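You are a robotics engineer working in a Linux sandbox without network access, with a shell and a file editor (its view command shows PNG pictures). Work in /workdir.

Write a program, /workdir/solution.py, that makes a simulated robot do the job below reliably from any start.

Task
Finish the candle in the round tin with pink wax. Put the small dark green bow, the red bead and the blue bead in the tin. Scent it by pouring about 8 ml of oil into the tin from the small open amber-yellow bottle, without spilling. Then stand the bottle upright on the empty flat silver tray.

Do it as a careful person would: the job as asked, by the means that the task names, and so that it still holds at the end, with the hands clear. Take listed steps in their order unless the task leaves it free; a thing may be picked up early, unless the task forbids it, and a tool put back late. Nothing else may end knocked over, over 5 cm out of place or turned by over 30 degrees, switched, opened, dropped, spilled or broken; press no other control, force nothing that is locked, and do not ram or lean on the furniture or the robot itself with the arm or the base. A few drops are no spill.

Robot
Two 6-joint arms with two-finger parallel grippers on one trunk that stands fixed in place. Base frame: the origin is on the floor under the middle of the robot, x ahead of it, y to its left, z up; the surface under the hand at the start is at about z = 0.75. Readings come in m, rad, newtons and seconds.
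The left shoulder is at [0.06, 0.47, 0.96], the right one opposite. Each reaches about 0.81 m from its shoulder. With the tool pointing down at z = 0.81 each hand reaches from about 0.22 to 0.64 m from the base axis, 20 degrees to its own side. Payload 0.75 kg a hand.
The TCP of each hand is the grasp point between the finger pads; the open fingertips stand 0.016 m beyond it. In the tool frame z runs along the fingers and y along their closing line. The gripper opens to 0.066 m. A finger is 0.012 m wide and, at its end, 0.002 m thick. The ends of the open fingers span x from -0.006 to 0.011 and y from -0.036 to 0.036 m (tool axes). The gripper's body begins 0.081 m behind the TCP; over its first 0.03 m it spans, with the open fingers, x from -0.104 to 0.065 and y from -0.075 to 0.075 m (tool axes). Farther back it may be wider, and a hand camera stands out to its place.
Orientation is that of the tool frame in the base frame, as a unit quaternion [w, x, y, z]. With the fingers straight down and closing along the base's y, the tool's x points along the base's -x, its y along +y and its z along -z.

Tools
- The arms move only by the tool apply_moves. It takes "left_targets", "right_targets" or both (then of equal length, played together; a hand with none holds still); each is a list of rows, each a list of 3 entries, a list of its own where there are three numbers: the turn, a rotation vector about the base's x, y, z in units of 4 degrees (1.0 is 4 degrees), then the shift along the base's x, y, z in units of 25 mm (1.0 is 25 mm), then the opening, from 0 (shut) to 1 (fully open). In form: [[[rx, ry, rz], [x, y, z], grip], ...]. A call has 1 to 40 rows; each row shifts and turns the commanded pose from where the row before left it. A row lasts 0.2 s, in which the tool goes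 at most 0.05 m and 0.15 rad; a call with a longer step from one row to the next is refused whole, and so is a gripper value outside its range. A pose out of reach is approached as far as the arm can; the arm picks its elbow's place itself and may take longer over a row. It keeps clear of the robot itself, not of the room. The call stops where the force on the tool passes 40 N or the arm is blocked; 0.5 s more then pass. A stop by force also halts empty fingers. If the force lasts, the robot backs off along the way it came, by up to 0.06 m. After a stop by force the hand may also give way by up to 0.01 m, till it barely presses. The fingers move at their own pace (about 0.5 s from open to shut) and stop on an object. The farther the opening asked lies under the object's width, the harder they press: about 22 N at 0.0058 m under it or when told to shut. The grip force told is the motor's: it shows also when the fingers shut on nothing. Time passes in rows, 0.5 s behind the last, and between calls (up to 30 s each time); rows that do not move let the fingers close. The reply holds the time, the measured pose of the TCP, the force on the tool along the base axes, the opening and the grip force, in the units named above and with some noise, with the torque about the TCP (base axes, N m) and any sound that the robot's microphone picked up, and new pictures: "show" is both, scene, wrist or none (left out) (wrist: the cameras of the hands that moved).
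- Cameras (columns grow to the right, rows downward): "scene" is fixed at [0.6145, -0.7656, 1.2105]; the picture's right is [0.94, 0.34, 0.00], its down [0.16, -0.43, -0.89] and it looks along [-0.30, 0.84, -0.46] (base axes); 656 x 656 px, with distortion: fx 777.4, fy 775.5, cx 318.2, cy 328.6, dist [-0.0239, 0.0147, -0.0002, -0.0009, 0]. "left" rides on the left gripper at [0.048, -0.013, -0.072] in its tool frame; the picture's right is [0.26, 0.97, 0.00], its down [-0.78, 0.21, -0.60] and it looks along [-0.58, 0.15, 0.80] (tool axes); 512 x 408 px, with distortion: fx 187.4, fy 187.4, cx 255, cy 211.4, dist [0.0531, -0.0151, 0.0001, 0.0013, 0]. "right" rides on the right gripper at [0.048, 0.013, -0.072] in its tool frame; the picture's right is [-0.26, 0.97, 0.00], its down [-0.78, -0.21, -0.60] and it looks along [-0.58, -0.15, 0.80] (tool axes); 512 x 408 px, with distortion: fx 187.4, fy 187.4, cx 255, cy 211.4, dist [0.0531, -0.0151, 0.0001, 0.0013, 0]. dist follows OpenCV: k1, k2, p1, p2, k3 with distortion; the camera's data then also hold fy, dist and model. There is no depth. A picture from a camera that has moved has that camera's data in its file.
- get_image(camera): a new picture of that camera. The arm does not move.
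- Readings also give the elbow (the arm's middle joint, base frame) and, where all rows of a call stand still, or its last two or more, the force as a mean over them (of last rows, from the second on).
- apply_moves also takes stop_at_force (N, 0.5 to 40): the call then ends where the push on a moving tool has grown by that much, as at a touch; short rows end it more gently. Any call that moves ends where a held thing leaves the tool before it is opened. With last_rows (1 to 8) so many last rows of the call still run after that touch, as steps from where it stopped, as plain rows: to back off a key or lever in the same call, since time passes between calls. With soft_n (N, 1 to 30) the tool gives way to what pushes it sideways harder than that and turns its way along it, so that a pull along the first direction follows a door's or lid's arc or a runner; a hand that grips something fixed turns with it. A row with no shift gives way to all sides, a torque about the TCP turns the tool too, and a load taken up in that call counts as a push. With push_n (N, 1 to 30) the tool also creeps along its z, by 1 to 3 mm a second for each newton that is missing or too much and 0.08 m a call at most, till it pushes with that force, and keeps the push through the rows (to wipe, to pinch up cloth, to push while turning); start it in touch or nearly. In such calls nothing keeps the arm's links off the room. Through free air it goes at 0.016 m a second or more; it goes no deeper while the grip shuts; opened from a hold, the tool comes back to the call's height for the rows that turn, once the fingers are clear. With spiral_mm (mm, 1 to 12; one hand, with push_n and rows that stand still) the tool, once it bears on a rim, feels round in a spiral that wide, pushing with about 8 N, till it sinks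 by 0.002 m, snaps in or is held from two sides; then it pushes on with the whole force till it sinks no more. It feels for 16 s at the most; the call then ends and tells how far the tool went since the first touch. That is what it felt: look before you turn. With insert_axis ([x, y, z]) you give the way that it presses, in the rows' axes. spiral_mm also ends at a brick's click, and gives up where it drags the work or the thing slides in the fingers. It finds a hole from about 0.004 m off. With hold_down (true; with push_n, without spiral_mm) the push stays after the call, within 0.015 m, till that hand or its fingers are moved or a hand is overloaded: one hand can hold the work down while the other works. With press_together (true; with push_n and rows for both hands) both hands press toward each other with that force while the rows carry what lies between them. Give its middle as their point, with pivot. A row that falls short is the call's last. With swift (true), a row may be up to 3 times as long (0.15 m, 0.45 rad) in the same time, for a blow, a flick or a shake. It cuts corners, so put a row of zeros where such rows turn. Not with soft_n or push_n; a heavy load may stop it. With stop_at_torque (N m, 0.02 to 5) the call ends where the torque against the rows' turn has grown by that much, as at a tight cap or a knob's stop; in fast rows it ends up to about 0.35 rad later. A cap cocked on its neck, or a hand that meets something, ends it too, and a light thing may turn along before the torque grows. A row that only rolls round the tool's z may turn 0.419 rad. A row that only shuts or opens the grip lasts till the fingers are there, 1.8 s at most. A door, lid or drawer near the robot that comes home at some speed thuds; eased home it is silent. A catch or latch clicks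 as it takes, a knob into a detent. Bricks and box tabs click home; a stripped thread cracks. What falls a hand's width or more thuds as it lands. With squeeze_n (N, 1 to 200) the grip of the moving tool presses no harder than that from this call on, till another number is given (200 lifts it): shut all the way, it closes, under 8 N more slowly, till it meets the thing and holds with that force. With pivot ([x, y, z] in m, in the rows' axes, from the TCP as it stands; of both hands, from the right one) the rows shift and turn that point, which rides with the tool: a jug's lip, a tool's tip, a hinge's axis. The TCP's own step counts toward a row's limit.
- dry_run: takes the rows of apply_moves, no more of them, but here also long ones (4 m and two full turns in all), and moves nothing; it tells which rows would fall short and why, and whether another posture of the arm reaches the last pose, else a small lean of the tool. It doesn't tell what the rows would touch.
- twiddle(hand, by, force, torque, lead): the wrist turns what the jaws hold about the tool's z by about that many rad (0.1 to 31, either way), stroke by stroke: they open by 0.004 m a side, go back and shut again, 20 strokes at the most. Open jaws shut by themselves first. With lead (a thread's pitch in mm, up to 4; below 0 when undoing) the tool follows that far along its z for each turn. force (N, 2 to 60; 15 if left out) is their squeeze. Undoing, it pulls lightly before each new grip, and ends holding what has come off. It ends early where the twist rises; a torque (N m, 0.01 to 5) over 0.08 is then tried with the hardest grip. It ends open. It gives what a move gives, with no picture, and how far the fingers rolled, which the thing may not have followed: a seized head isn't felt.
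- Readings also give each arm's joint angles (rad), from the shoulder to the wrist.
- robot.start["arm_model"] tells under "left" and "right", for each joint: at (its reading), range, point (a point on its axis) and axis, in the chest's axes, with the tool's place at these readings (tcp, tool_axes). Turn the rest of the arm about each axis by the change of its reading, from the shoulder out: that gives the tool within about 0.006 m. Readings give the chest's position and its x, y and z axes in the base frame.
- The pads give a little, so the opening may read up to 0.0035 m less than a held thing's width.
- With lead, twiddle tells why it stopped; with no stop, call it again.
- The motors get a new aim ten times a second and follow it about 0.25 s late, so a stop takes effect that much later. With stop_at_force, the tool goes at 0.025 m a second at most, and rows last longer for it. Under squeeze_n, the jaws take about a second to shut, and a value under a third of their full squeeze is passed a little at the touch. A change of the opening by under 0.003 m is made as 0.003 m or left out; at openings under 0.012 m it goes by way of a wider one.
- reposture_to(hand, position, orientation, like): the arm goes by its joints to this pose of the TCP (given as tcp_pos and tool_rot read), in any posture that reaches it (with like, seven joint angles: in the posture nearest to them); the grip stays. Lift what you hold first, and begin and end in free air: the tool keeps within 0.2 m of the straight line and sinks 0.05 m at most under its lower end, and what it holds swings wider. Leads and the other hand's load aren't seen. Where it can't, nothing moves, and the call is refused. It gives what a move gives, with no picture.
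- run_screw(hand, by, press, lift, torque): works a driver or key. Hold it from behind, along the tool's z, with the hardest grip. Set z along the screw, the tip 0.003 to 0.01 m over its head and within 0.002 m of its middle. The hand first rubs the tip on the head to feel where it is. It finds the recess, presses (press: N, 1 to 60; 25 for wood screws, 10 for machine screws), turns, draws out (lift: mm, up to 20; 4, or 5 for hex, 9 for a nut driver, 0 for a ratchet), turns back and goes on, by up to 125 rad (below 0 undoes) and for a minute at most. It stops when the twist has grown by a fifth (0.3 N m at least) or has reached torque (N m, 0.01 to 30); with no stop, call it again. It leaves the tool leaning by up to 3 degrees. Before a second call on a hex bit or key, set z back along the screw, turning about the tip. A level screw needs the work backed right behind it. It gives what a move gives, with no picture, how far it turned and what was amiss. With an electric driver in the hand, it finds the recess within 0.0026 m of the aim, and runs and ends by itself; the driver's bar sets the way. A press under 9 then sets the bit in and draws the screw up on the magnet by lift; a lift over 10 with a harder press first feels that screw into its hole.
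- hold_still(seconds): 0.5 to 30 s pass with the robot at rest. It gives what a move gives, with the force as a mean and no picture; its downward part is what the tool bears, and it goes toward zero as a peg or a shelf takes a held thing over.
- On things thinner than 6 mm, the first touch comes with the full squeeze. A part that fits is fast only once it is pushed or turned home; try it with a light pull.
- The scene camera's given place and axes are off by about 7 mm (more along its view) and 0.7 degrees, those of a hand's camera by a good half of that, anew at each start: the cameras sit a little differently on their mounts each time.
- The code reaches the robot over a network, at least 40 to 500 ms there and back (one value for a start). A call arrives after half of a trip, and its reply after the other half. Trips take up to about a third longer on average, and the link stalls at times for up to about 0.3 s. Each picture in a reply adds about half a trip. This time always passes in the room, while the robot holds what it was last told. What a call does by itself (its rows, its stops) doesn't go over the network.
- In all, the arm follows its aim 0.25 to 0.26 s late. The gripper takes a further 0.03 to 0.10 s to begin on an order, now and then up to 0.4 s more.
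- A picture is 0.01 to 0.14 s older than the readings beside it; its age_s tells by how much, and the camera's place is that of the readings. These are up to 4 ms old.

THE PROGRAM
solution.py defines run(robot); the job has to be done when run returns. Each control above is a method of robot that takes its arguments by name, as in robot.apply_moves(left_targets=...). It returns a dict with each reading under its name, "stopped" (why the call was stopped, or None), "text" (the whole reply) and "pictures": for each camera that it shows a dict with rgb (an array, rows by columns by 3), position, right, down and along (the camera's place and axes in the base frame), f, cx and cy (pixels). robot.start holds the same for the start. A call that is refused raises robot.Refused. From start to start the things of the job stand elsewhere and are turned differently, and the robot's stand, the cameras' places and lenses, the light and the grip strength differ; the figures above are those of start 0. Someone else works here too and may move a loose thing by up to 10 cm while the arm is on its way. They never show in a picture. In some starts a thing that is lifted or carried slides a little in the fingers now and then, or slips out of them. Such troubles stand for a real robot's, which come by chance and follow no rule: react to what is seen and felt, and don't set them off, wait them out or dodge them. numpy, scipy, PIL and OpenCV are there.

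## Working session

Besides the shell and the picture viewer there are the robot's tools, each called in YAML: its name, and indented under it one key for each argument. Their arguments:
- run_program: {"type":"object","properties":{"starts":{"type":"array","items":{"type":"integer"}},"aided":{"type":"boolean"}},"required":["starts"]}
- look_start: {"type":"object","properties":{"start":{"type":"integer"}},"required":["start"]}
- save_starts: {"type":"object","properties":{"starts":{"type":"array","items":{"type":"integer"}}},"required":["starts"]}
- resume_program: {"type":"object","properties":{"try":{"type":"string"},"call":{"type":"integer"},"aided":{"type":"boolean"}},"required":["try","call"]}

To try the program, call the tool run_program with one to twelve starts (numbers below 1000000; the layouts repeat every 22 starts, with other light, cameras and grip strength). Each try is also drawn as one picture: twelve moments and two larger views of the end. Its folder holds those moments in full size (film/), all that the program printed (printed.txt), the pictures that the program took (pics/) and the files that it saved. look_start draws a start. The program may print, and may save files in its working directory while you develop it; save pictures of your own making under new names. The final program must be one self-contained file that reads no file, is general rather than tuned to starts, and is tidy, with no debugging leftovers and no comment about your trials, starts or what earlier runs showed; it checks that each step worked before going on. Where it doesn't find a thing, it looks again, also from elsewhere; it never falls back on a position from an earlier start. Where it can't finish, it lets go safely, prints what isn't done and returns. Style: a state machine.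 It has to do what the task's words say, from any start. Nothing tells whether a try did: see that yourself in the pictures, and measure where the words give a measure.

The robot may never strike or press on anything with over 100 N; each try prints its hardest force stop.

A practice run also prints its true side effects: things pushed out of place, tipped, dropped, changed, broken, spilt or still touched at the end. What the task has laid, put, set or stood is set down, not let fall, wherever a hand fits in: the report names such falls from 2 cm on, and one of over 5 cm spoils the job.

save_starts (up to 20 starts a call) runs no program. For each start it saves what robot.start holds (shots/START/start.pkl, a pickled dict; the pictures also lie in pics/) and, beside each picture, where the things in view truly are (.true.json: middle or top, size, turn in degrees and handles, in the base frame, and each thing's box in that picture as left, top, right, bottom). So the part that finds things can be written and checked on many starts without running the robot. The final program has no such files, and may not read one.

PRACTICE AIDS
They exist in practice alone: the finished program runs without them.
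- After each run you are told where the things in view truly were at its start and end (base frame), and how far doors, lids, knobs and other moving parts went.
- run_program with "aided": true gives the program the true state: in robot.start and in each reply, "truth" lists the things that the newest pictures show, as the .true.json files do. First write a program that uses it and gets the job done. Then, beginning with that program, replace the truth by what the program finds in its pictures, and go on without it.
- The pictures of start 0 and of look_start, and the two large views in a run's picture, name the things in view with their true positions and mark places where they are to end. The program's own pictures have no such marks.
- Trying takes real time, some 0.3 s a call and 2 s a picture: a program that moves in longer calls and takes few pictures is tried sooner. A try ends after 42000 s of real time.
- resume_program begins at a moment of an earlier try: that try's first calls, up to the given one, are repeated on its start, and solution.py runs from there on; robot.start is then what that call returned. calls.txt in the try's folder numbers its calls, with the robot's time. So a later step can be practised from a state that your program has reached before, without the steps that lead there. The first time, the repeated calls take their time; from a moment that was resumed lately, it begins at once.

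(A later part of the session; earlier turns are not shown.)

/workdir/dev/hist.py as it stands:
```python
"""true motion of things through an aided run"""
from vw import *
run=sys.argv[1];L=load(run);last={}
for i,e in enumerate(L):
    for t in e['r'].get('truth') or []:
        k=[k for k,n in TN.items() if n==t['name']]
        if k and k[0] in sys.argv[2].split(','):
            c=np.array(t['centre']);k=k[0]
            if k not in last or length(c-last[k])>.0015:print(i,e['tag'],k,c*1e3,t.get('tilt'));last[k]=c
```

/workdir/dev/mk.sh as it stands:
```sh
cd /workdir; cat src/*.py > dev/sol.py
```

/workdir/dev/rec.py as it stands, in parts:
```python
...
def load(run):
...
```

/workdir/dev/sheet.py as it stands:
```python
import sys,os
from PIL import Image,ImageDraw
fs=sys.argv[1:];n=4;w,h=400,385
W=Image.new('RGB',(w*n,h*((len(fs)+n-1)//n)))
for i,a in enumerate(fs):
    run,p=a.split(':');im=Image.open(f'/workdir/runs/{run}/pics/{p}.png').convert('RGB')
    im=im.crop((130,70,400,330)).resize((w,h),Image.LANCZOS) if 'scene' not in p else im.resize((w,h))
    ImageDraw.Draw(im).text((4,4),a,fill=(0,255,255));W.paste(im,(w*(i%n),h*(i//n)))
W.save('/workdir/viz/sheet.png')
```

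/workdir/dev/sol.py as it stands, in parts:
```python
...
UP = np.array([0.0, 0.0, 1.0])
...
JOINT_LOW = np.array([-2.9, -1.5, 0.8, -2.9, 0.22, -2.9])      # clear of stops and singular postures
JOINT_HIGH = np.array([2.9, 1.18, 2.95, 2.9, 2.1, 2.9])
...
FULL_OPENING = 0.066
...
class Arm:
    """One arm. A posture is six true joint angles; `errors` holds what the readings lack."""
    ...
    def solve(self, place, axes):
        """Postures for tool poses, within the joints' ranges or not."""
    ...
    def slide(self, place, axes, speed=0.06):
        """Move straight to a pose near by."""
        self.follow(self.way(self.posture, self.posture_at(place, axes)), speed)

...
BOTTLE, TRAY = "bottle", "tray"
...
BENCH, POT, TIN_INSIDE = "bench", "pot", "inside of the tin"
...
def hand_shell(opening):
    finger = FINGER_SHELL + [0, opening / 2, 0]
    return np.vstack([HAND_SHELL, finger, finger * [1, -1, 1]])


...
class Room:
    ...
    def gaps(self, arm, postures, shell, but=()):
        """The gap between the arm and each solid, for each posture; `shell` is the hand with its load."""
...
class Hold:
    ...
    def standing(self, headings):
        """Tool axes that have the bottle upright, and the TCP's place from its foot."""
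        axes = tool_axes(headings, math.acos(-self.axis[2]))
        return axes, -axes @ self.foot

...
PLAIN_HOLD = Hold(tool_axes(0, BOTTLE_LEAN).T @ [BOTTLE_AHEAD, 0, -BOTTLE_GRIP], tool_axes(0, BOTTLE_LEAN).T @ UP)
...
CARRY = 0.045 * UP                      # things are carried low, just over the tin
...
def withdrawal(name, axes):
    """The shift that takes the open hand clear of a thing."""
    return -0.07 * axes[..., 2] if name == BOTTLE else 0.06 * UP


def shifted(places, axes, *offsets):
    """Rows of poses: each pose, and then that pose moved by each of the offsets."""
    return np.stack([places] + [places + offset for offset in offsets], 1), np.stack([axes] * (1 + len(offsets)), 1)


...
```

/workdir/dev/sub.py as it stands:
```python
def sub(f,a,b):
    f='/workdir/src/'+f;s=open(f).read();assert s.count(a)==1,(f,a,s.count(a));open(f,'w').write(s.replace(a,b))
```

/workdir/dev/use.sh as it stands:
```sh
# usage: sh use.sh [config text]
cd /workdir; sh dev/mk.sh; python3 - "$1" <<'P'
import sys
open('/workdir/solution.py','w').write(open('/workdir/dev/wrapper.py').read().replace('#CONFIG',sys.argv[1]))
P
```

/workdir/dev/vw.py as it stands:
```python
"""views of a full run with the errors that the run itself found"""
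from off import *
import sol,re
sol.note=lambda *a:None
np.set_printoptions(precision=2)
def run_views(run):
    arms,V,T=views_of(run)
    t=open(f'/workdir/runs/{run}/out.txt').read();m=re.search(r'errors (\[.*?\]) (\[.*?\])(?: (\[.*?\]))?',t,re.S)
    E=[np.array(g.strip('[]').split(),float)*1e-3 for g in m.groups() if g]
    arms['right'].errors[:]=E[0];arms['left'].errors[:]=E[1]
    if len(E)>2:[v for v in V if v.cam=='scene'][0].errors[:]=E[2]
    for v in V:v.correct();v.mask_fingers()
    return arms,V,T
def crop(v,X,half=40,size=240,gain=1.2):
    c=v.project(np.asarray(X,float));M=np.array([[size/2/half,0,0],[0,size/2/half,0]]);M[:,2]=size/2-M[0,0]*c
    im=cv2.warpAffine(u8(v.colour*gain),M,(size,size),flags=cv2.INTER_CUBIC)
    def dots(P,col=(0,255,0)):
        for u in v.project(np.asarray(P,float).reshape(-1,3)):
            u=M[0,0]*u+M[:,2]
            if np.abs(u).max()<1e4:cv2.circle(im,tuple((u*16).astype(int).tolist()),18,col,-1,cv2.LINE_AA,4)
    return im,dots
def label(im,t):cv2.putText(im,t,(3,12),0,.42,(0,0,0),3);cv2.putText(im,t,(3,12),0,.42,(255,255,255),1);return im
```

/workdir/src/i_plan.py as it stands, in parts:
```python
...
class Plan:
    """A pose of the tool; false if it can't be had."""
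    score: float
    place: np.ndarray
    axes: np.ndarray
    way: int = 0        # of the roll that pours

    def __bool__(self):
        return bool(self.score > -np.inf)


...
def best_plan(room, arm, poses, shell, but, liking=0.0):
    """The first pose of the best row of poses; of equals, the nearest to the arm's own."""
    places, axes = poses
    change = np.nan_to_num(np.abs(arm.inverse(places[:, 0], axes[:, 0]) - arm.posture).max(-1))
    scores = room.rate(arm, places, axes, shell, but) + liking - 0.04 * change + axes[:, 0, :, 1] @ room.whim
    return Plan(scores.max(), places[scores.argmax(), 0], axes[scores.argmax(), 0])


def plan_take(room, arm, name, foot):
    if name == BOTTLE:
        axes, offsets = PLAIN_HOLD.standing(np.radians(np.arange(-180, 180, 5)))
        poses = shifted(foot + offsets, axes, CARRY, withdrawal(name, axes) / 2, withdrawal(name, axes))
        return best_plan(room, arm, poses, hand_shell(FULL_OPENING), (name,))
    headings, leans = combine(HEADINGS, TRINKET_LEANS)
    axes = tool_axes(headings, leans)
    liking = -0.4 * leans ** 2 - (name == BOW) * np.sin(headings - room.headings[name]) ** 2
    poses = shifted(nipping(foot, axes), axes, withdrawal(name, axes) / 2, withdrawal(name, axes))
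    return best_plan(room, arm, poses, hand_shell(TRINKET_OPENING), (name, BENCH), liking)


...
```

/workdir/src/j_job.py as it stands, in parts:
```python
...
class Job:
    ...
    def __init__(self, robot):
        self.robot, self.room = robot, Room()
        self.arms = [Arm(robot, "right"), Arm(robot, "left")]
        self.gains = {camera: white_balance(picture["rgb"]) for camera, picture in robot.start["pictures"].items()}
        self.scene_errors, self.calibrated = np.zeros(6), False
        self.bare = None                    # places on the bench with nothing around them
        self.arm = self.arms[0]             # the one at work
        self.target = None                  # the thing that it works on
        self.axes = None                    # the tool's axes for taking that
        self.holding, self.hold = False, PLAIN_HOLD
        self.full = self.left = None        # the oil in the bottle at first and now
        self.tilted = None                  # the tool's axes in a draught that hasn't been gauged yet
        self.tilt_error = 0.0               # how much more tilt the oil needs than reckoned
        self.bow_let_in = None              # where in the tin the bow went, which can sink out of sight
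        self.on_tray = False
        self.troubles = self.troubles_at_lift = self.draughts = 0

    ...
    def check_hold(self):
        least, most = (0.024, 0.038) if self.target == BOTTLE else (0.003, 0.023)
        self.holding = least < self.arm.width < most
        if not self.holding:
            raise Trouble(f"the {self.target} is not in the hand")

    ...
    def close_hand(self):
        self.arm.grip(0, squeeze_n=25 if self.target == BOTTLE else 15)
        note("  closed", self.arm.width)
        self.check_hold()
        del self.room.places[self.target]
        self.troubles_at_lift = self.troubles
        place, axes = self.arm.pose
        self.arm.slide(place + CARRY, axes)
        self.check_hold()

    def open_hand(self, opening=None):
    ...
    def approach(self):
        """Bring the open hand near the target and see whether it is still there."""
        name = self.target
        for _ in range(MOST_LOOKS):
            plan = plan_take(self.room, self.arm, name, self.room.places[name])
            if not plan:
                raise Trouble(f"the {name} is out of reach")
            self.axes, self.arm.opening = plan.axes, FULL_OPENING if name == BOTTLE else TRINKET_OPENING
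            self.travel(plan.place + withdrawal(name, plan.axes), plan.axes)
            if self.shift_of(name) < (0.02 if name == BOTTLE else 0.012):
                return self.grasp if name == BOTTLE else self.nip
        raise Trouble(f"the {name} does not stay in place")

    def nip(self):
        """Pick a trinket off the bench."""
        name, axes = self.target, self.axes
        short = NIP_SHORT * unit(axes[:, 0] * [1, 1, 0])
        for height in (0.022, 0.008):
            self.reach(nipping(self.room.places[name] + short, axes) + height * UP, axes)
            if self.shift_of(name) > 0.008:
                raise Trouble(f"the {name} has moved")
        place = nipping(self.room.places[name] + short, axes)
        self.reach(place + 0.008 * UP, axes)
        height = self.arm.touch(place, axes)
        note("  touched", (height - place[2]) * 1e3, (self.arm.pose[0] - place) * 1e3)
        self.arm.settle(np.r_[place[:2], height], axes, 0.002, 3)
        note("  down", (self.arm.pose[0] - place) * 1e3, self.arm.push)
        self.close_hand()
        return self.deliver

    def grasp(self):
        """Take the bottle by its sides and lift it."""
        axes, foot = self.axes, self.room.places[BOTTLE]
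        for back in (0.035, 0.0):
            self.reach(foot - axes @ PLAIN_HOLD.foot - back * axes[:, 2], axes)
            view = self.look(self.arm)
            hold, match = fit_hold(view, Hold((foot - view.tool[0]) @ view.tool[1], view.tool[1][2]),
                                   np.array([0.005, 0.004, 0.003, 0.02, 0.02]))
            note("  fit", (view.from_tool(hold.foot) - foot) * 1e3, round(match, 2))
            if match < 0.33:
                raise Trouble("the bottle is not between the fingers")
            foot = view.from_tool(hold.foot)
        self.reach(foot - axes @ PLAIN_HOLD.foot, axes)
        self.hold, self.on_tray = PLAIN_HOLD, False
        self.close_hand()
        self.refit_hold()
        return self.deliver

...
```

View /workdir/runs/039_start115/film.png

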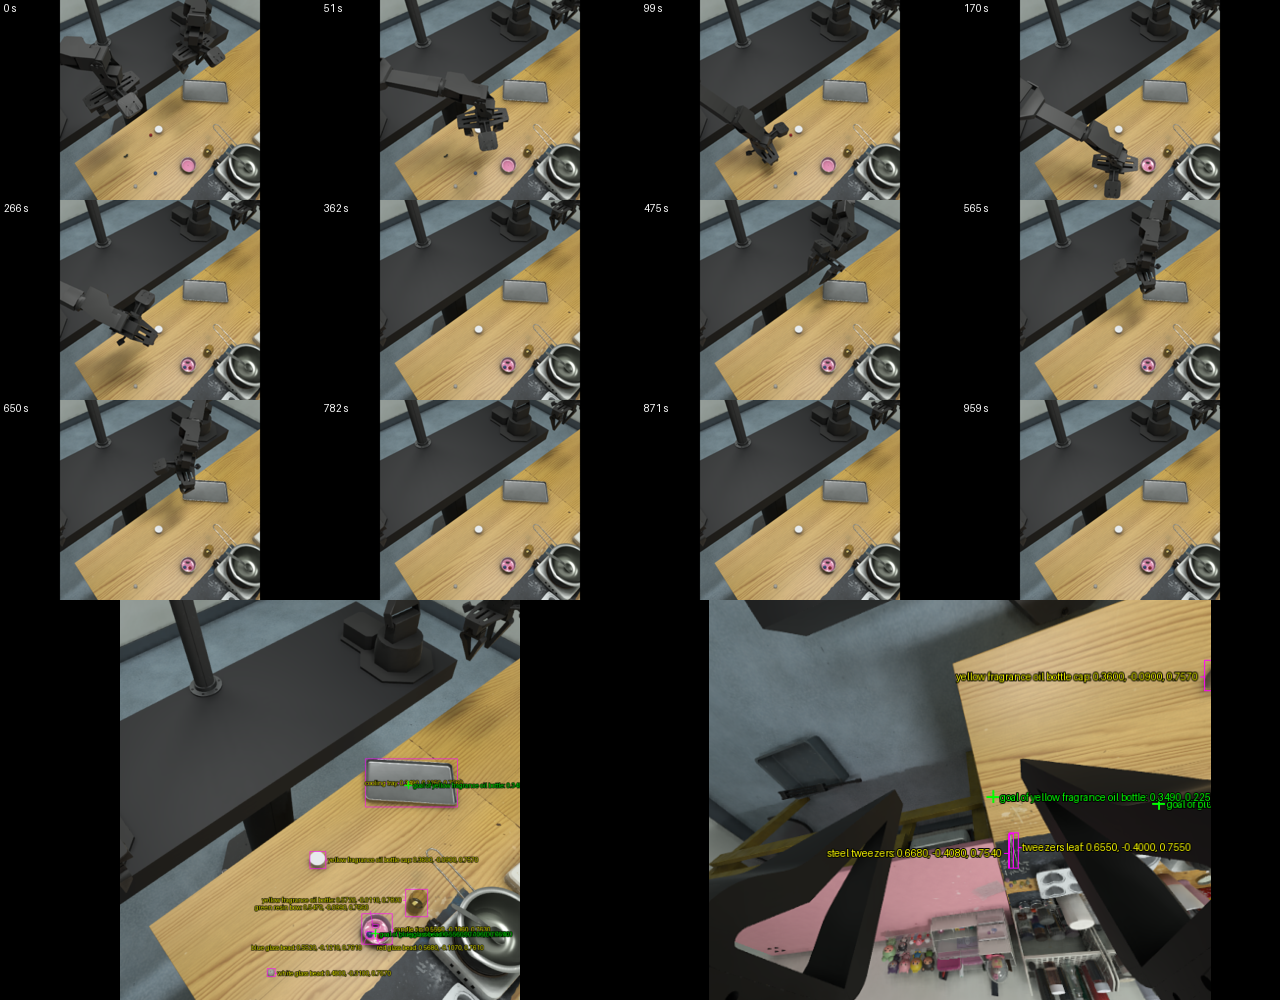

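```bash
cd /workdir/dev; cat > tk.py <<'P'
import pickle,sys,numpy as np,sol,math
from sol import *
np.set_printoptions(precision=3,suppress=True,linewidth=200)
sol.note=lambda *a:None
def state(run,name,target):
    S=pickle.load(open(f'/workdir/runs/{run}/states.pkl','rb'))
    for k in sorted(S):
        n,d,arms,i=pickle.loads(S[k])
        if n==name and d['target']==target:
            A=[]
            for x in arms:
                a=Arm.__new__(Arm);a.__dict__.update(x);A.append(a)
            return d['room'],A
if __name__=='__main__':
  for run in sys.argv[1:]:
    room,A=state(run,'approach',BOTTLE)
    print(run,{k:v for k,v in room.places.items()},np.degrees(room.headings[POT]))
    arm=A[0];foot=room.places[BOTTLE]
    H=np.radians(np.arange(-180,180,5))
    axes,offsets=PLAIN_HOLD.standing(H)
    P,X=shifted(foot+offsets,axes,CARRY,withdrawal(BOTTLE,axes)/2,withdrawal(BOTTLE,axes))
    Q=arm.solve(P,X)
    for h,q in zip(H,Q):
        m=np.minimum(q-JOINT_LOW,JOINT_HIGH-q)
        if m.min()>-0.15:
            g=room.gaps(arm,q,hand_shell(FULL_OPENING),(BOTTLE,))
            print(int(round(math.degrees(h))),'jm',m.min(0),'step %.2f'%np.abs(np.diff(q,axis=0)).max(),'gaps',g.min(0)*1e3)
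P
python3 tk.py 028_start93
```

```text
028_start93 {'pot': array([0.706, 0.028, 0.875]), 'tin': array([ 0.557, -0.103,  0.75 ]), 'bottle': array([ 0.571, -0.008,  0.75 ]), 'tray': array([0.346, 0.228, 0.75 ]), 'cap': array([ 0.359, -0.088,  0.75 ]), 'pale bead': array([ 0.481, -0.307,  0.75 ])} 173.0
0 jm [ 1.887 -0.001 -0.013  1.739  0.61   1.173] step 0.17 gaps [126.166  22.45   20.682  -3.072 105.679 141.3    21.014 128.78   73.295 222.494]
5 jm [1.908 0.054 0.104 1.666 0.499 1.145] step 0.19 gaps [135.874  22.45   23.609  -3.072 102.664 144.283  18.576 137.661  70.24  215.298]
10 jm [1.933 0.098 0.195 1.581 0.394 1.114] step 0.22 gaps [142.267  22.45   26.561  -3.072  99.741 147.517  16.907 144.819  70.009 208.995]
15 jm [1.962 0.132 0.268 1.482 0.293 1.076] step 0.26 gaps [146.203  22.45   29.405  -3.072  96.933 149.911  16.05  150.677  72.619 200.994]
20 jm [1.995 0.159 0.326 1.363 0.195 1.024] step 0.32 gaps [151.238  22.45   26.424  -1.933  94.262 151.447  16.008 157.397  72.583 193.287]
25 jm [2.03  0.18  0.371 1.213 0.099 0.946] step 0.41 gaps [157.398  22.45   23.474  -0.59   91.748 153.068  16.282 164.573  73.509 184.577]
30 jm [2.069 0.196 0.404 1.005 0.004 0.814] step 0.57 gaps [164.7    22.45   20.542   1.623  89.409 154.963  16.282 171.617  70.479 176.937]
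35 jm [ 2.109  0.206  0.426  0.673 -0.088  0.56 ] step 0.94 gaps [171.442  22.45   17.54    6.984  87.264 157.108  16.41  178.     69.877 168.775]
50 jm [ 2.213  0.204  0.422  0.763 -0.068  0.633] step 0.83 gaps [186.014  22.45    9.31   19.904  80.978 164.77   -3.208 199.696  84.347 148.28 ]
55 jm [2.24  0.193 0.398 1.058 0.025 0.85 ] step 0.53 gaps [189.846  22.45    6.929  23.515  76.626 167.64   -3.208 208.032  93.463 142.619]
60 jm [2.266 0.176 0.363 1.25  0.12  0.966] step 0.38 gaps [192.259  22.45    4.783  27.396  72.565 170.621  -3.208 216.157  95.942 139.73 ]
65 jm [2.29  0.154 0.315 1.392 0.216 1.037] step 0.30 gaps [193.37   22.45    2.903  31.421  68.697 173.577  -3.208 220.051  99.313 139.797]
70 jm [2.313 0.125 0.253 1.505 0.315 1.086] step 0.25 gaps [192.146  22.45    1.317  35.509  63.421 176.519  -3.208 223.31  104.232 142.815]
75 jm [2.333 0.089 0.176 1.601 0.417 1.121] step 0.21 gaps [187.569  22.45   -0.261  39.608  57.206 176.724  -3.208 226.131 108.39  142.464]
80 jm [2.351 0.043 0.08  1.683 0.523 1.151] step 0.18 gaps [180.471  22.45   -3.678  42.419  51.456 173.78   -3.208 227.794 113.461 140.444]
85 jm [ 2.367 -0.016 -0.043  1.754  0.636  1.18 ] step 0.16 gaps [170.893  22.45   -7.792  42.831  46.218 170.831  -3.208 229.013 119.721 139.427]
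```

```bash
cd /workdir/dev; cat > tk2.py <<'P'
from tk import *
run=sys.argv[1]
room,A=state(run,'approach',BOTTLE)
arm=A[0];foot=room.places[BOTTLE]
H=np.radians(np.arange(0,85,5))
axes,offsets=PLAIN_HOLD.standing(H)
P,X=shifted(foot+offsets,axes,0.012*UP,CARRY,withdrawal(BOTTLE,axes)/2,withdrawal(BOTTLE,axes))
Q=arm.solve(P,X)
sh=hand_shell(FULL_OPENING)
for h,q in zip(H,Q):
    g=room.gaps(arm,q,sh,(BOTTLE,))
    w=[sh[np.argmin([room.gaps(arm,q[k:k+1],sh[i:i+1],(BOTTLE,))[0,3] for i in range(len(sh))])]*1e3 for k in (0,2)]
    print(int(round(math.degrees(h))),'handle',g[:,3]*1e3,w,'pot',g[:,2]*1e3,'tin',g[:,6]*1e3)
P
python3 tk2.py 028_start93; grep -A8 "== approach bottle" ../runs/028_start93/out.txt ../runs/020_start71/out.txt| cut -c1-200; python3 hist.py 028_start93 "tin,pot"; python3 hist.py 020_start71 "tin,pot"
```

```text
0 handle [ 6.956  4.472 -3.072 11.984 25.005] [array([-32.,  50., -81.]), array([-27.,  63., -45.])] pot [20.682 20.682 20.682 49.352 78.022] tin [21.014 28.789 53.479 37.661 58.197]
5 handle [11.326  5.373 -3.072 14.856 29.025] [array([-32.,  50., -81.]), array([-27.,  63., -45.])] pot [23.609 23.609 23.609 52.221 80.851] tin [18.576 27.061 53.731 34.577 53.956]
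10 handle [16.467  5.373 -3.072 18.828 33.553] [array([-32.,  50., -81.]), array([-27.,  63., -45.])] pot [26.561 26.561 26.561 54.926 83.383] tin [16.907 25.944 54.264 31.917 50.011]
15 handle [17.509  5.798 -3.072 23.488 38.4  ] [array([-32.,  65., -60.]), array([-27.,  63., -45.])] pot [29.405 29.405 29.405 57.363 85.532] tin [16.05  25.394 54.864 29.746 46.461]
20 handle [18.936  9.254 -1.933 28.543 43.435] [array([-32.,  65., -60.]), array([-27.,  63., -45.])] pot [26.424 26.424 26.424 54.804 83.272] tin [16.008 25.368 55.466 28.114 43.41 ]
25 handle [21.734 14.122 -0.59  33.815 48.566] [array([-32.,  65., -60.]), array([-20.,  59., -30.])] pot [23.474 23.474 23.474 52.093 80.728] tin [16.282 25.863 55.211 26.793 40.946]
30 handle [25.486 19.406  1.623 38.543 53.73 ] [array([-32.,  65., -60.]), array([-20.,  59., -30.])] pot [20.542 20.542 20.542 49.21  77.88 ] tin [16.282 26.921 50.226 25.989 39.122]
35 handle [29.821 23.364  6.984 42.966 58.876] [array([-32.,  65., -60.]), array([-20.,  59., -30.])] pot [17.54  17.54  17.54  46.08  74.661] tin [16.41  21.439 46.14  25.704 37.924]
40 handle [34.49  27.201 12.311 47.556 63.97 ] [array([-32.,  65., -60.]), array([-20.,  59., -30.])] pot [14.647 14.647 14.647 42.838 71.183] tin [11.192 14.232 43.265 25.902 37.255]
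45 handle [39.339 31.49  16.764 52.231 68.238] [array([-32.,  65., -60.]), array([-14.,  51., -15.])] pot [11.893 11.893 11.893 39.502 67.458] tin [ 2.82   9.233 41.887 26.609 36.963]
50 handle [43.311 36.03  19.904 56.93  72.452] [array([-27.,  63., -45.]), array([-14.,  51., -15.])] pot [ 9.31   9.31   9.31  36.094 63.5  ] tin [-3.208  8.792 41.792 25.567 36.912]
55 handle [47.263 40.695 23.515 61.181 76.223] [array([-27.,  63., -45.]), array([-14.,  51., -15.])] pot [ 6.929  6.929  6.929 32.633 59.321] tin [-3.208  8.792 41.792 21.46  37.066]
60 handle [51.375 45.405 27.396 64.928 79.912] [array([-27.,  63., -45.]), array([-14.,  51., -15.])] pot [ 4.783  4.783  4.783 29.143 54.939] tin [-3.208  8.792 41.792 19.101 37.518]
65 handle [55.574 49.905 31.421 68.679 83.51 ] [array([-27.,  63., -45.]), array([-14.,  51., -15.])] pot [ 2.903  2.903  2.903 25.65  50.37 ] tin [-3.208  8.792 41.792 18.25  38.325]
70 handle [59.805 53.687 35.509 72.399 86.706] [array([-27.,  63., -45.]), array([-14.,  51., -15.])] pot [ 1.317  1.317  1.317 22.181 45.635] tin [-3.208  8.792 41.792 18.543 39.648]
75 handle [62.722 56.969 39.608 76.062 89.725] [array([-27.,  33., -45.]), array([-14.,  51., -15.])] pot [-0.261 -0.261 -0.261 18.765 40.754] tin [-3.208  8.792 41.792 17.554 41.582]
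80 handle [65.444 59.471 42.419 79.282 92.625] [array([-27.,  33., -45.]), array([-7., 42.,  0.])] pot [-3.678 -3.678 -3.678 15.435 35.752] tin [-3.208  8.792 41.792 17.022 43.705]
../runs/028_start93/out.txt:== approach bottle right call 117 cpu 17
../runs/028_start93/out.txt-  travel 24 [-1.35  0.34  4.45] [ 0.59  0.75  1.5   1.62  0.37 -1.91] top 0.832
../runs/028_start93/out.txt-  see bottle right [575.8   -2.05] moved [4.66 5.8 ] 0.81
../runs/028_start93/out.txt-== grasp bottle right call 119 cpu 17
../runs/028_start93/out.txt-  reach [ 0.27 -0.49  0.  ]
../runs/028_start93/out.txt-  fit [-2.26 -2.69  3.18] 0.76
../runs/028_start93/out.txt-  reach [0.16 0.38 0.16]
../runs/028_start93/out.txt-  fit [-0.65 -1.23  0.92] 0.63
../runs/028_start93/out.txt-  reach [-0.37 -0.   -0.92]
--
../runs/020_start71/out.txt:== approach bottle right call 129 cpu 17
../runs/020_start71/out.txt-  travel 24 [ 0.82 -1.1   4.64] [ 0.58  0.76  1.49  1.58  0.37 -1.87] top 0.829
../runs/020_start71/out.txt-  see bottle right [577.09  -4.01] moved [3.81 6.  ] 0.79
../runs/020_start71/out.txt-== grasp bottle right call 131 cpu 17
../runs/020_start71/out.txt-  reach [ 0.37 -0.6   0.39]
../runs/020_start71/out.txt-  fit [-2.33 -3.31  3.25] 0.73
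../runs/020_start71/out.txt-  reach [-0.39  0.81 -1.11]
../runs/020_start71/out.txt-  fit [-1.25 -1.39  1.66] 0.6
../runs/020_start71/out.txt-  reach [-0.78 -0.3   0.29]
0  tin [ 556. -106.  763.] 0
0  tin [ 556. -106.  763.] 0
95 drop:red bead tin [ 554. -107.  763.] 1
```

```bash
cd /workdir/dev; cat > ed.py <<'P'
from sub import sub
sub('i_plan.py','''    way: int = 0        # of the roll that pours
''','''    way: int = 0                # of the roll that pours
    lifts: tuple = (CARRY,)     # the shifts, from that pose, by which a thing is taken up
''')
sub('i_plan.py','''def plan_take(room, arm, name, foot):
    if name == BOTTLE:
        axes, offsets = PLAIN_HOLD.standing(np.radians(np.arange(-180, 180, 5)))
        poses = shifted(foot + offsets, axes, CARRY, withdrawal(name, axes) / 2, withdrawal(name, axes))
        return best_plan(room, arm, poses, hand_shell(FULL_OPENING), (name,))
''','''def plan_grasp(room, arm, foot):
    """A plan to take the bottle and lift it, or to draw it out the way the hand came where something hangs over it."""
    axes, offsets = PLAIN_HOLD.standing(np.radians(np.arange(-180, 180, 5)))
    back, shell, ease = withdrawal(BOTTLE, axes), hand_shell(FULL_OPENING), 0.01 * UP
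    lifting = best_plan(room, arm, shifted(foot + offsets, axes, CARRY, back / 2, back), shell, (BOTTLE,))
    drawing = best_plan(room, arm, shifted(foot + offsets, axes, ease, back / 2, back),
                        np.vstack([shell, PLAIN_HOLD.shell()]), (BOTTLE, BENCH), -0.2)
    drawing.lifts = (ease, withdrawal(BOTTLE, drawing.axes))
    return max(lifting, drawing, key=lambda plan: plan.score)


def plan_take(room, arm, name, foot):
    if name == BOTTLE:
        return plan_grasp(room, arm, foot)
''')
sub('j_job.py','''        self.axes = None                    # the tool's axes for taking that
''','''        self.taking = None                  # the plan for taking that
''')
sub('j_job.py','''        self.arm.slide(place + CARRY, axes)
        self.check_hold()
''','''        for lift in self.taking.lifts:
            self.arm.slide(place + lift, axes)
        self.check_hold()
''')
sub('j_job.py','''            self.axes, self.arm.opening = plan.axes, FULL''','''            self.taking, self.arm.opening = plan, FULL''')
sub('j_job.py','''        name, axes = self.target, self.axes
''','''        name, axes = self.target, self.taking.axes
''')
sub('j_job.py','''        axes, foot = self.axes, self.room''','''        axes, foot = self.taking.axes, self.room''')
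P
python3 ed.py; sh mk.sh; cat > tk3.py <<'P'
from tk import *
import glob,copy,os
best={}
for f in sorted(glob.glob('/workdir/runs/0[1-3]*_start*/states.pkl')):
    run=f.split('/')[-2];n=int(run[:3])
    if n<17:continue
    try:
        r=state(run,'approach',BOTTLE)
        if r and POT in r[0].places:best[int(run.split('start')[1])%22]=(run,r)
    except Exception as e:pass
rng=np.random.default_rng(0)
for lay,(run,(room,A)) in sorted(best.items()):
    room.whim=np.zeros(3);out=[]
    for arm in A:
        p=plan_grasp(room,arm,room.places[BOTTLE])
        sc=[]
        for k in range(8):
            r=copy.deepcopy(room)
            r.places[BOTTLE]=r.places[BOTTLE]+np.r_[rng.normal(0,.004,2),0];r.places[POT]=r.places[POT]+np.r_[rng.normal(0,.006,2),0];r.headings[POT]+=rng.normal(0,.06)
            sc.append(plan_grasp(r,arm,r.places[BOTTLE]).score)
        h=math.degrees(math.atan2(p.axes[1,2],p.axes[0,2]))
        out.append('%s %.2f h%4.0f n%d min %.2f'%(arm.side[0],p.score,h,len(p.lifts),min(sc)))
    print(lay,run,' | '.join(out),flush=True)
P
python3 tk3.py
```

```text
0 038_start110 r 0.94 h  10 n1 min 0.94 | l 0.92 h   0 n1 min 0.92
1 032_start111 r 0.83 h  10 n1 min 0.69 | l 0.92 h -20 n1 min 0.89
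2 032_start112 r 0.90 h  25 n1 min 0.89 | l 0.92 h  -5 n1 min 0.92
3 038_start113 r 0.47 h  65 n1 min -0.08 | l -0.00 h  -5 n2 min -0.23
4 038_start114 r -0.10 h  25 n1 min -0.22 | l -inf h-180 n1 min -inf
5 028_start93 r 0.27 h  25 n2 min 0.14 | l -inf h-180 n1 min -inf
6 028_start94 r 0.92 h  90 n1 min 0.91 | l 0.76 h -30 n1 min 0.65
7 028_start95 r -0.23 h  40 n1 min -inf | l 0.91 h  15 n1 min 0.83
8 028_start96 r 0.95 h   0 n1 min 0.95 | l -inf h-180 n1 min -inf
9 038_start97 r 0.95 h -20 n1 min 0.93 | l 0.89 h -25 n1 min 0.85
10 028_start98 r 0.80 h  30 n1 min 0.77 | l 0.92 h  20 n1 min 0.92
11 020_start77 r 0.02 h  70 n1 min -0.09 | l 0.92 h  30 n1 min 0.92
12 028_start78 r 0.59 h  65 n1 min 0.18 | l -0.59 h -10 n2 min -inf
13 038_start101 r 0.61 h  65 n1 min 0.31 | l 0.09 h -10 n2 min -0.09
14 018_start58 r 0.69 h  75 n1 min 0.64 | l 0.84 h-115 n1 min 0.79
15 038_start103 r -inf h-180 n1 min -inf | l 0.85 h   0 n1 min 0.73
16 019_start60 r 0.75 h  70 n1 min 0.56 | l 0.65 h -35 n1 min 0.64
17 028_start83 r 0.87 h  10 n1 min 0.85 | l -inf h-180 n1 min -inf
18 018_start62 r 0.90 h  85 n1 min 0.89 | l 0.92 h   5 n1 min 0.92
19 018_start63 r 0.91 h  85 n1 min 0.91 | l -inf h-180 n1 min -inf
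20 018_start64 r 0.80 h  25 n1 min 0.76 | l 0.92 h -15 n1 min 0.92
21 028_start87 r -inf h-180 n1 min -inf | l -inf h-180 n1 min -inf
```

```bash
cd /workdir; python3 dev/sheet.py 039_start123:080_right 039_start123:106_right 039_start123:136_right 039_start123:159_right; cat runs/039_start124/calls.txt | head -5; ls runs/039_start124/pics | grep png | tr '\n' ' ' | sed 's/.png//g'; echo;  ls runs/039_start126/pics | grep png | tr '\n' ' ' | sed 's/.png//g'
```

```text
1 2.4 s apply_moves
2 5.2 s apply_moves
3 5.3 s get_image
4 6.9 s apply_moves
5 7.0 s get_image
000_left 000_right 000_scene 004_left 006_left 008_left 011_left 013_left 016_left 019_left 021_left 025_right 028_right 030_right 033_right 035_right 038_right 040_right 043_right 046_right 048_right 051_scene 052_scene 055_right 059_right 061_right 067_scene 069_right 076_right 077_scene 079_right 085_right 091_right 097_scene 099_right 109_right 110_scene 112_right 117_right 121_right 126_scene 128_right 136_right 137_scene 141_right 147_right 154_right 160_right 161_scene 163_right 164_right 166_right 167_right 176_right 177_right 178_right 179_right 187_right 188_right 189_right 196_right 197_right 198_right 205_right 206_right 207_right 215_right 216_right 217_right 226_right 227_right 228_right 236_right 237_right 238_right 246_right 247_right 248_right 257_right 258_right 260_right 261_right 269_right 270_right 271_right 278_right 279_right 281_right 287_right 288_right 289_right 297_right 298_right 301_right 302_right 313_scene 315_right 317_right 323_right 330_right 331_scene 333_right 334_right 340_right 341_right 343_right 344_scene 350_right 353_right 354_scene 
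000_left 000_right 000_scene 004_left 006_left 009_left 011_left 014_left 016_left 019_left 021_left 025_right 028_right 030_right 033_right 035_right 038_right 040_right 043_right 046_right 048_right 051_scene 052_scene 054_right 058_right 060_right 066_scene 068_right 076_right 077_scene 079_right 084_right 089_right 095_scene 097_right 108_right 109_scene 111_right 114_right 120_right 131_scene 133_right 144_right 145_scene 149_left 154_left 157_left 165_left 166_scene 168_left 169_left 171_left 172_left 173_left 182_left 183_left 184_left 191_left 192_left 193_left 201_left 202_left 203_left 211_left 212_left 216_left 217_left 219_left 220_left 228_left 229_left 233_left 234_left 236_left 237_left 248_left 249_left 252_left 253_left 256_left 257_left 265_left 266_left 269_left 270_left 272_left 274_left 275_left 282_left 283_left 286_left 287_left 290_left 291_left 298_left 299_left 303_left 304_left 306_left 307_left 315_left 316_left 319_left 320_left 322_left 323_left 331_left 332_left 335_left 336_left 345_scene 347_left 349_left 351_left 354_left 355_scene 357_left 358_left 365_left 366_left 370_left 371_left 373_left 375_left 377_left 378_left 379_left 382_scene 383_left 390_left 391_left 395_left 396_left 398_left 399_scene 405_left 407_left 408_scene 
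```

View /workdir/viz/sheet.png

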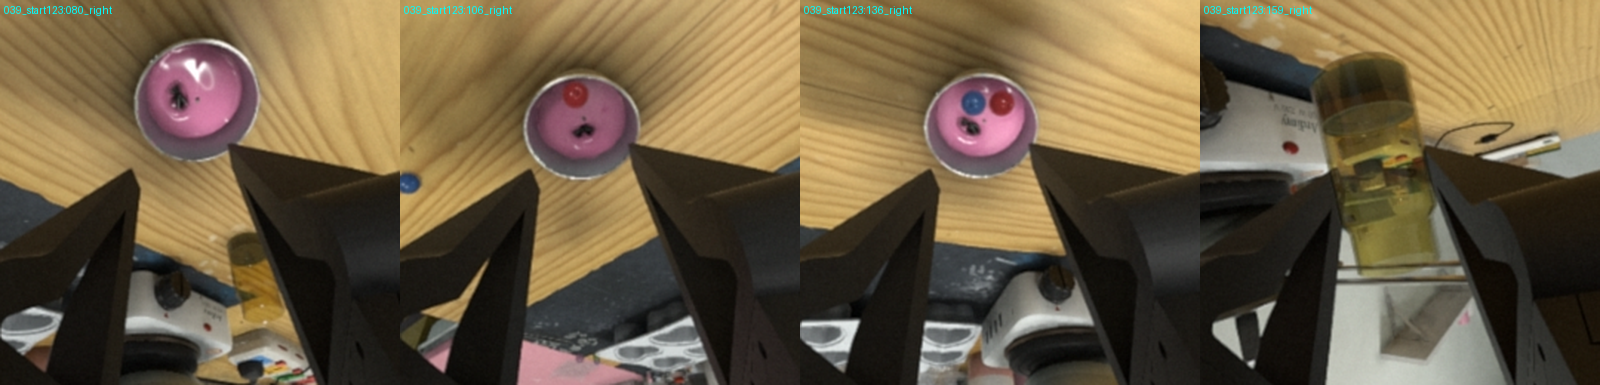

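```bash
cd /workdir; sh dev/use.sh ""
```

```text
(no output)
```

run_program:
  starts: [115,124,126]
  aided: true

```text
start 115: the program ran to its end; ended at 319 s after 200 calls; force stops 0; side effects: none; picture: runs/040_start115/film.png
truly, at the start (base frame, m): green resin bow middle [0.361, -0.268, 0.752], turned 87.0 degrees; candle tin middle [0.556, -0.106, 0.763], turned -174.0 degrees; red glass bead middle [0.356, -0.132, 0.757], turned 132.0 degrees; blue glass bead middle [0.493, -0.222, 0.757], turned 57.0 degrees; yellow fragrance oil bottle middle [0.572, -0.011, 0.783], turned 4.0 degrees; cooling tray middle [0.349, 0.225, 0.756], turned -46.0 degrees; yellow fragrance oil bottle cap middle [0.36, -0.09, 0.757], turned -90.0 degrees; white glass bead middle [0.48, -0.31, 0.757], turned -90.0 degrees; steel stirring spoon middle [0.678, 0.011, 0.858], turned 28.0 degrees; hot plate dial middle [0.625, -0.021, 0.778], turned to 0.0 degrees (shut 0.0, open 243.0); steel melting pot middle [0.669, 0.029, 0.85], turned -97.0 degrees; hot plate middle [0.71, 0.016, 0.785], turned -91.0 degrees; blue socket button middle [0.676, 0.242, 0.781], slid to -0.0 (shut 0.0, open 0.003)
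truly, at the end (base frame, m): candle tin middle [0.561, -0.104, 0.763], turned -165.0 degrees; red glass bead middle [0.572, -0.106, 0.761], turned 38.0 degrees; blue glass bead middle [0.553, -0.117, 0.761], turned 143.0 degrees; yellow fragrance oil bottle middle [0.299, 0.181, 0.787], turned 60.0 degrees; cooling tray middle [0.349, 0.225, 0.756], turned -46.0 degrees; white glass bead middle [0.48, -0.31, 0.757], turned -90.0 degrees; steel tweezers middle [0.668, -0.408, 0.754], turned 1.0 degrees; tweezers leaf middle [0.655, -0.4, 0.755], turned to -0.0 degrees (shut 6.0, open 0.0); yellow fragrance oil bottle cap middle [0.36, -0.09, 0.757], turned -90.0 degrees
truly, parts that move: hot plate dial turns from 0 (shut) to 243 (open) degrees: 0 at the start, 0 to 0 on the way, 0 at the end; blue socket button slides from 0 (shut) to 3 (open) mm: -0 at the start, -0 to -0 on the way, -0 at the end; tweezers leaf turns from 6 (shut) to 0 (open) degrees: -0 at the start, -0 to -0 on the way, -0 at the end; yellow socket button slides from 0 (shut) to 3 (open) mm: -0 at the start, -0 to -0 on the way, -0 at the end; green socket button slides from 0 (shut) to 3 (open) mm: -0 at the start, -0 to -0 on the way, -0 at the end; red socket button slides from 0 (shut) to 3 (open) mm: -0 at the start, -0 to -0 on the way, -0 at the end; kitchen scale tare button slides from 0 (shut) to 2 (open) mm: -0 at the start, -0 to -0 on the way, -0 at the end
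pour: the tin is not seen
7.7 ml of 8 ml of oil are poured

start 124: the program ran to its end; ended at 347 s after 218 calls; force stops 0; side effects: none; picture: runs/040_start124/film.png
truly, at the start (base frame, m): green resin bow middle [0.468, -0.261, 0.752], turned -14.0 degrees; candle tin middle [0.441, -0.149, 0.763], turned -92.0 degrees; red glass bead middle [0.281, -0.143, 0.757], turned 143.0 degrees; blue glass bead middle [0.567, -0.284, 0.757], turned 98.0 degrees; yellow fragrance oil bottle middle [0.33, -0.015, 0.783], turned -35.0 degrees; cooling tray middle [0.463, 0.155, 0.756], turned 92.0 degrees; yellow fragrance oil bottle cap middle [0.36, -0.09, 0.757], turned -90.0 degrees; white glass bead middle [0.48, -0.31, 0.757], turned -90.0 degrees; hot plate dial middle [0.625, -0.021, 0.778], turned to 0.0 degrees (shut 0.0, open 243.0); tweezers leaf middle [0.655, -0.399, 0.755], turned to -0.0 degrees (shut 6.0, open 0.0); steel tweezers middle [0.668, -0.408, 0.754], turned 1.0 degrees; steel stirring spoon middle [0.678, 0.011, 0.858], turned 28.0 degrees; steel melting pot middle [0.669, 0.029, 0.85], turned -97.0 degrees; hot plate middle [0.71, 0.016, 0.785], turned -91.0 degrees; blue socket button middle [0.676, 0.242, 0.781], slid to -0.0 (shut 0.0, open 0.003)
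truly, at the end (base frame, m): candle tin middle [0.441, -0.149, 0.763], turned -91.0 degrees; red glass bead middle [0.447, -0.136, 0.761], turned 178.0 degrees; blue glass bead middle [0.454, -0.148, 0.761], turned 112.0 degrees; yellow fragrance oil bottle middle [0.399, 0.129, 0.787], turned -18.0 degrees; cooling tray middle [0.463, 0.155, 0.756], turned 92.0 degrees; white glass bead middle [0.48, -0.31, 0.757], turned -90.0 degrees; glue gun plug middle [0.613, 0.483, 0.757], turned -70.0 degrees; steel tweezers middle [0.668, -0.408, 0.754], turned 1.0 degrees; tweezers leaf middle [0.655, -0.399, 0.755], turned to -0.0 degrees (shut 6.0, open 0.0); yellow fragrance oil bottle cap middle [0.36, -0.09, 0.757], turned -90.0 degrees
truly, parts that move: hot plate dial turns from 0 (shut) to 243 (open) degrees: 0 at the start, 0 to 0 on the way, 0 at the end; tweezers leaf turns from 6 (shut) to 0 (open) degrees: -0 at the start, -0 to -0 on the way, -0 at the end; blue socket button slides from 0 (shut) to 3 (open) mm: -0 at the start, -0 to -0 on the way, -0 at the end; yellow socket button slides from 0 (shut) to 3 (open) mm: -0 at the start, -0 to -0 on the way, -0 at the end; green socket button slides from 0 (shut) to 3 (open) mm: -0 at the start, -0 to -0 on the way, -0 at the end; red socket button slides from 0 (shut) to 3 (open) mm: -0 at the start, -0 to -0 on the way, -0 at the end
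7.5 ml of 8 ml of oil are poured

start 126: the program ran to its end; ended at 279 s after 185 calls; force stops 0; side effects: none; picture: runs/040_start126/film.png
truly, at the start (base frame, m): green resin bow middle [0.366, -0.166, 0.752], turned -166.0 degrees; candle tin middle [0.422, -0.105, 0.763], turned 35.0 degrees; red glass bead middle [0.442, -0.215, 0.757], turned 138.0 degrees; blue glass bead middle [0.581, -0.082, 0.757], turned 137.0 degrees; yellow fragrance oil bottle middle [0.372, 0.0, 0.783], turned -4.0 degrees; cooling tray middle [0.415, 0.17, 0.756], turned -17.0 degrees; white glass bead middle [0.43, -0.26, 0.757], turned -90.0 degrees; yellow fragrance oil bottle cap middle [0.31, -0.04, 0.757], turned -90.0 degrees; steel stirring spoon middle [0.628, 0.061, 0.858], turned 28.0 degrees; hot plate dial middle [0.575, 0.029, 0.778], turned to 0.0 degrees (shut 0.0, open 243.0); steel melting pot middle [0.619, 0.079, 0.85], turned -97.0 degrees; tweezers leaf middle [0.605, -0.35, 0.755], turned to -0.0 degrees (shut 6.0, open 0.0); steel tweezers middle [0.618, -0.358, 0.754], turned 1.0 degrees; hot plate middle [0.66, 0.066, 0.785], turned -91.0 degrees; blue socket button middle [0.626, 0.292, 0.781], slid to -0.0 (shut 0.0, open 0.003); hot plate plug middle [0.662, 0.27, 0.791], turned -95.0 degrees
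truly, at the end (base frame, m): candle tin middle [0.422, -0.104, 0.763], turned 38.0 degrees; red glass bead middle [0.421, -0.097, 0.761], turned -172.0 degrees; blue glass bead middle [0.432, -0.111, 0.76], turned 7.0 degrees; yellow fragrance oil bottle middle [0.416, 0.17, 0.787], turned -19.0 degrees; cooling tray middle [0.415, 0.17, 0.756], turned -17.0 degrees; white glass bead middle [0.43, -0.26, 0.757], turned -90.0 degrees; glue gun plug middle [0.563, 0.532, 0.757], turned -70.0 degrees; green socket button middle [0.635, 0.404, 0.781], slid to -0.0 (shut 0.0, open 0.003); red socket button middle [0.64, 0.461, 0.781], slid to -0.0 (shut 0.0, open 0.003); glue gun cord middle [0.626, 0.423, 0.763]; yellow socket button middle [0.631, 0.349, 0.781], slid to -0.0 (shut 0.0, open 0.003); orange socket button middle [0.644, 0.517, 0.781], slid to -0.0 (shut 0.0, open 0.003); blue socket button middle [0.626, 0.292, 0.781], slid to -0.0 (shut 0.0, open 0.003); power strip middle [0.654, 0.408, 0.765], turned -95.0 degrees
truly, parts that move: hot plate dial turns from 0 (shut) to 243 (open) degrees: 0 at the start, 0 to 0 on the way, 0 at the end; tweezers leaf turns from 6 (shut) to 0 (open) degrees: -0 at the start, -0 to -0 on the way, -0 at the end; blue socket button slides from 0 (shut) to 3 (open) mm: -0 at the start, -0 to -0 on the way, -0 at the end; yellow socket button slides from 0 (shut) to 3 (open) mm: -0 at the start, -0 to -0 on the way, -0 at the end; green socket button slides from 0 (shut) to 3 (open) mm: -0 at the start, -0 to -0 on the way, -0 at the end; red socket button slides from 0 (shut) to 3 (open) mm: -0 at the start, -0 to -0 on the way, -0 at the end; orange socket button slides from 0 (shut) to 3 (open) mm: -0 at the start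, -0 to -0 on the way, -0 at the end
7.6 ml of 8 ml of oil are poured
```

```bash
cd /workdir; for s in 115 124 126; do echo $s; sed -n '/== approach bottle/,$p' runs/040_start$s/out.txt | grep -E "TROUBLE|OIL|POUR|TRUE|hold|half|tin " | cut -c1-140; done; python3 dev/sheet.py $(for i in 164 177 188 197 206 216 227 237 247 258 270 279 288 298 302 315; do echo 039_start124:${i}_right; done)
```

```text
115
  hold [ 0.3  -0.79 -2.31] [-0.34 -0.22] 0.6 0.0336
  see tin scene [ 556.11 -103.16] moved [ 1.41 -1.49] 0.83
  hold [ 1.07 -1.11 -2.55] [-0.78 -0.3 ] 0.63 0.0336
  OIL 11.36 0.92 expected
  hold [ 1.84 -1.4  -2.08] [-1.98 -0.76] 0.74 0.0336
  see tin right [ 557.46 -103.89] moved [ 2.75 -2.22] 0.39
  half [-0.03 -2.04 -1.2 ] miss [ 0.71 -2.8 ]
  POUR [88.06 87.95  0.  ] from 11.36 keep 7.36 lip [ 1.98 -2.46 72.33]
  TRUE tilt 89 lip onward -2.5 aside 7.0 over rim 44.7
  hold [ 1.55 -0.49 -2.62] [ 0.   -0.49] 0.76 0.0329
  OIL 6.12 0.89 expected
  NOT SEEN tin right [ 561.02 -101.51] moved [6.31 0.15] 0.39
  NOT SEEN tin scene [408.69 -48.  ] moved [-146.01   53.66] 0.41
TROUBLE the tin is not seen
  NOT SEEN tin scene [403.9  -46.69] moved [-150.81   54.98] 0.42
  hold [ 2.49 -0.77 -1.43] [ 0.83 -0.39] 0.66 0.0329
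  see tin right [ 561.28 -102.04] moved [ 6.57 -0.37] 0.45
  see tin right [ 561.19 -102.02] moved [-0.09  0.02] 0.45
  half [ 0.28  1.09 -1.98] miss [ 0.11 -0.03]
  POUR [92.39 91.9   0.29] from 6.12 keep 3.53 lip [ 1.41  0.07 69.31]
  TRUE tilt 90 lip onward -4.6 aside 0.6 over rim 42.4
  hold [ 2.15 -0.49 -1.84] [ 0.84 -0.47] 0.7 0.0329
  OIL 4.46 0.85 expected
  see tin right [ 561.51 -102.5 ] moved [ 0.23 -0.47] 0.41
  half [-0.23 -0.94 -4.53] miss [-0.29 -2.06]
  POUR [93.13 92.73  0.83] from 4.46 keep 3.37 lip [ 0.61 -0.85 66.34]
  TRUE tilt 91 lip onward -4.6 aside 1.2 over rim 39.9
  hold [ 1.49 -0.92 -2.93] [ 0.18 -0.36] 0.7 0.0329
  OIL 3.64 0.83 expected
  hold [ 0.14 -0.45 -1.89] [-2.95 -0.55] 0.68 0.0329
124
  hold [ 3.83 -0.13 -0.54] [ 1.28 -0.11] 0.62 0.0325
  see tin scene [ 440.65 -147.82] moved [ 2.05 -0.58] 0.88
  hold [ 4.   -0.11 -0.26] [ 1.15 -0.13] 0.62 0.0325
  OIL 11.52 0.86 expected
  hold [ 4.36 -0.28 -0.54] [0.92 0.38] 0.6 0.0325
  see tin right [ 441.37 -145.93] moved [2.78 1.31] 0.54
  half [-0.8  -1.75 -1.94] miss [-1.54 -0.9 ]
  POUR [87.91 88.09  0.  ] from 11.52 keep 7.52 lip [-2.2  -0.77 64.12]
  TRUE tilt 87 lip onward -4.0 aside -3.8 over rim 38.6
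  hold [ 4.34  0.7  -0.36] [1.12 0.17] 0.59 0.0325
  OIL 7.53 0.92 expected
  see tin right [ 440.01 -149.6 ] moved [ 1.41 -2.36] 0.51
  half [ 3.21 -1.57  1.05] miss [ 2.46 -0.81]
  POUR [92.   91.9   0.48] from 7.53 keep 4.02 lip [ 2.51 -0.02 68.49]
  TRUE tilt 89 lip onward -3.6 aside 2.2 over rim 41.4
  hold [ 5.67  0.84 -3.37] [-3.45 -0.49] 0.64 0.0325
  OIL 6.65 0.9 expected
  see tin right [ 443.33 -144.12] moved [4.74 3.12] 0.6
  see tin right [ 442.39 -145.1 ] moved [-0.94 -0.97] 0.59
  half [1.07 0.98 0.53] miss [0.83 1.86]
  POUR [92.32 92.39  0.49] from 6.65 keep 3.76 lip [ 1.07  2.38 70.6 ]
  TRUE tilt 90 lip onward -9.5 aside 4.0 over rim 43.1
  hold [ 5.64  0.12 -6.96] [-3.19 -0.51] 0.62 0.0325
  OIL 5.31 0.79 expected
  see tin right [ 442.93 -144.75] moved [-0.4  -0.63] 0.68
  half [-4.45 -1.87 -4.1 ] miss [-4.56 -0.99]
  POUR [93.7  93.56  1.64] from 5.31 keep 3.56 lip [-4.03 -0.82 68.16]
  TRUE tilt 91 lip onward -4.5 aside -0.4 over rim 41.4
  hold [ 6.78  0.94 -6.91] [-2.47 -0.2 ] 0.59 0.0325
  OIL 4.41 0.76 expected
  see tin right [ 441.33 -146.01] moved [-2.   -1.89] 0.58
  half [-2.88 -1.13 -2.63] miss [-3.35 -0.46]
  POUR [94.89 94.47  2.78] from 4.41 keep 3.52 lip [-3.68  0.51 67.84]
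  TRUE tilt 92 lip onward -4.9 aside -1.3 over rim 41.9
  hold [ 6.34  0.85 -7.13] [-2.46 -0.22] 0.59 0.0325
  OIL 4.22 0.75 expected
  see tin right [ 441.38 -145.95] moved [-1.95 -1.83] 0.6
  half [1.68 0.07 0.  ] miss [1.48 1.  ]
  POUR [95.31 95.12  3.19] from 4.22 keep 3.52 lip [ 0.74  1.49 69.12]
  TRUE tilt 92 lip onward -4.0 aside 4.6 over rim 43.5
  hold [ 6.22 -0.17 -6.45] [-3.03 -0.27] 0.6 0.0325
  OIL 3.99 0.75 expected
  hold [ 7.25  0.33 -6.94] [-3.    0.22] 0.75 0.0325
126
  hold [ 4.39 -0.08 -1.84] [-0.1  -0.72] 0.64 0.034
  see tin scene [ 419.08 -104.66] moved [1.22 0.4 ] 0.88
  hold [ 4.54  0.3  -1.82] [-0.22 -0.54] 0.62 0.034
  OIL 11.39 0.83 expected
  hold [ 4.35  0.28 -2.64] [ 0.7  -0.33] 0.61 0.034
  see tin left [ 420.29 -110.83] moved [ 2.43 -5.77] 0.66
  see tin left [ 420.23 -110.94] moved [-0.06 -0.11] 0.66
  half [ 2.6  -1.73  0.21] miss [ 1.43 -1.9 ]
  POUR [88.03 88.08  0.  ] from 11.39 keep 7.39 lip [ 0.36 -1.8  70.41]
  TRUE tilt 88 lip onward -5.2 aside -6.6 over rim 44.6
  hold [ 4.79 -0.23 -2.58] [ 0.94 -0.02] 0.64 0.0333
  OIL 7.25 0.83 expected
  see tin left [ 421.91 -109.6 ] moved [1.62 1.23] 0.58
  half [-0.96  3.18 -9.77] miss [-2.16  3.18]
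  POUR [92.04 91.99  0.3 ] from 7.25 keep 3.84 lip [-2.47  2.6  58.13]
  TRUE tilt 92 lip onward -5.4 aside 0.4 over rim 31.3
  hold [ 4.64 -0.12 -1.9 ] [1.23 0.14] 0.66 0.0333
  OIL 3.75 0.7 expected
  hold [ 5.35  0.22 -2.58] [1.   0.39] 0.75 0.0333
```

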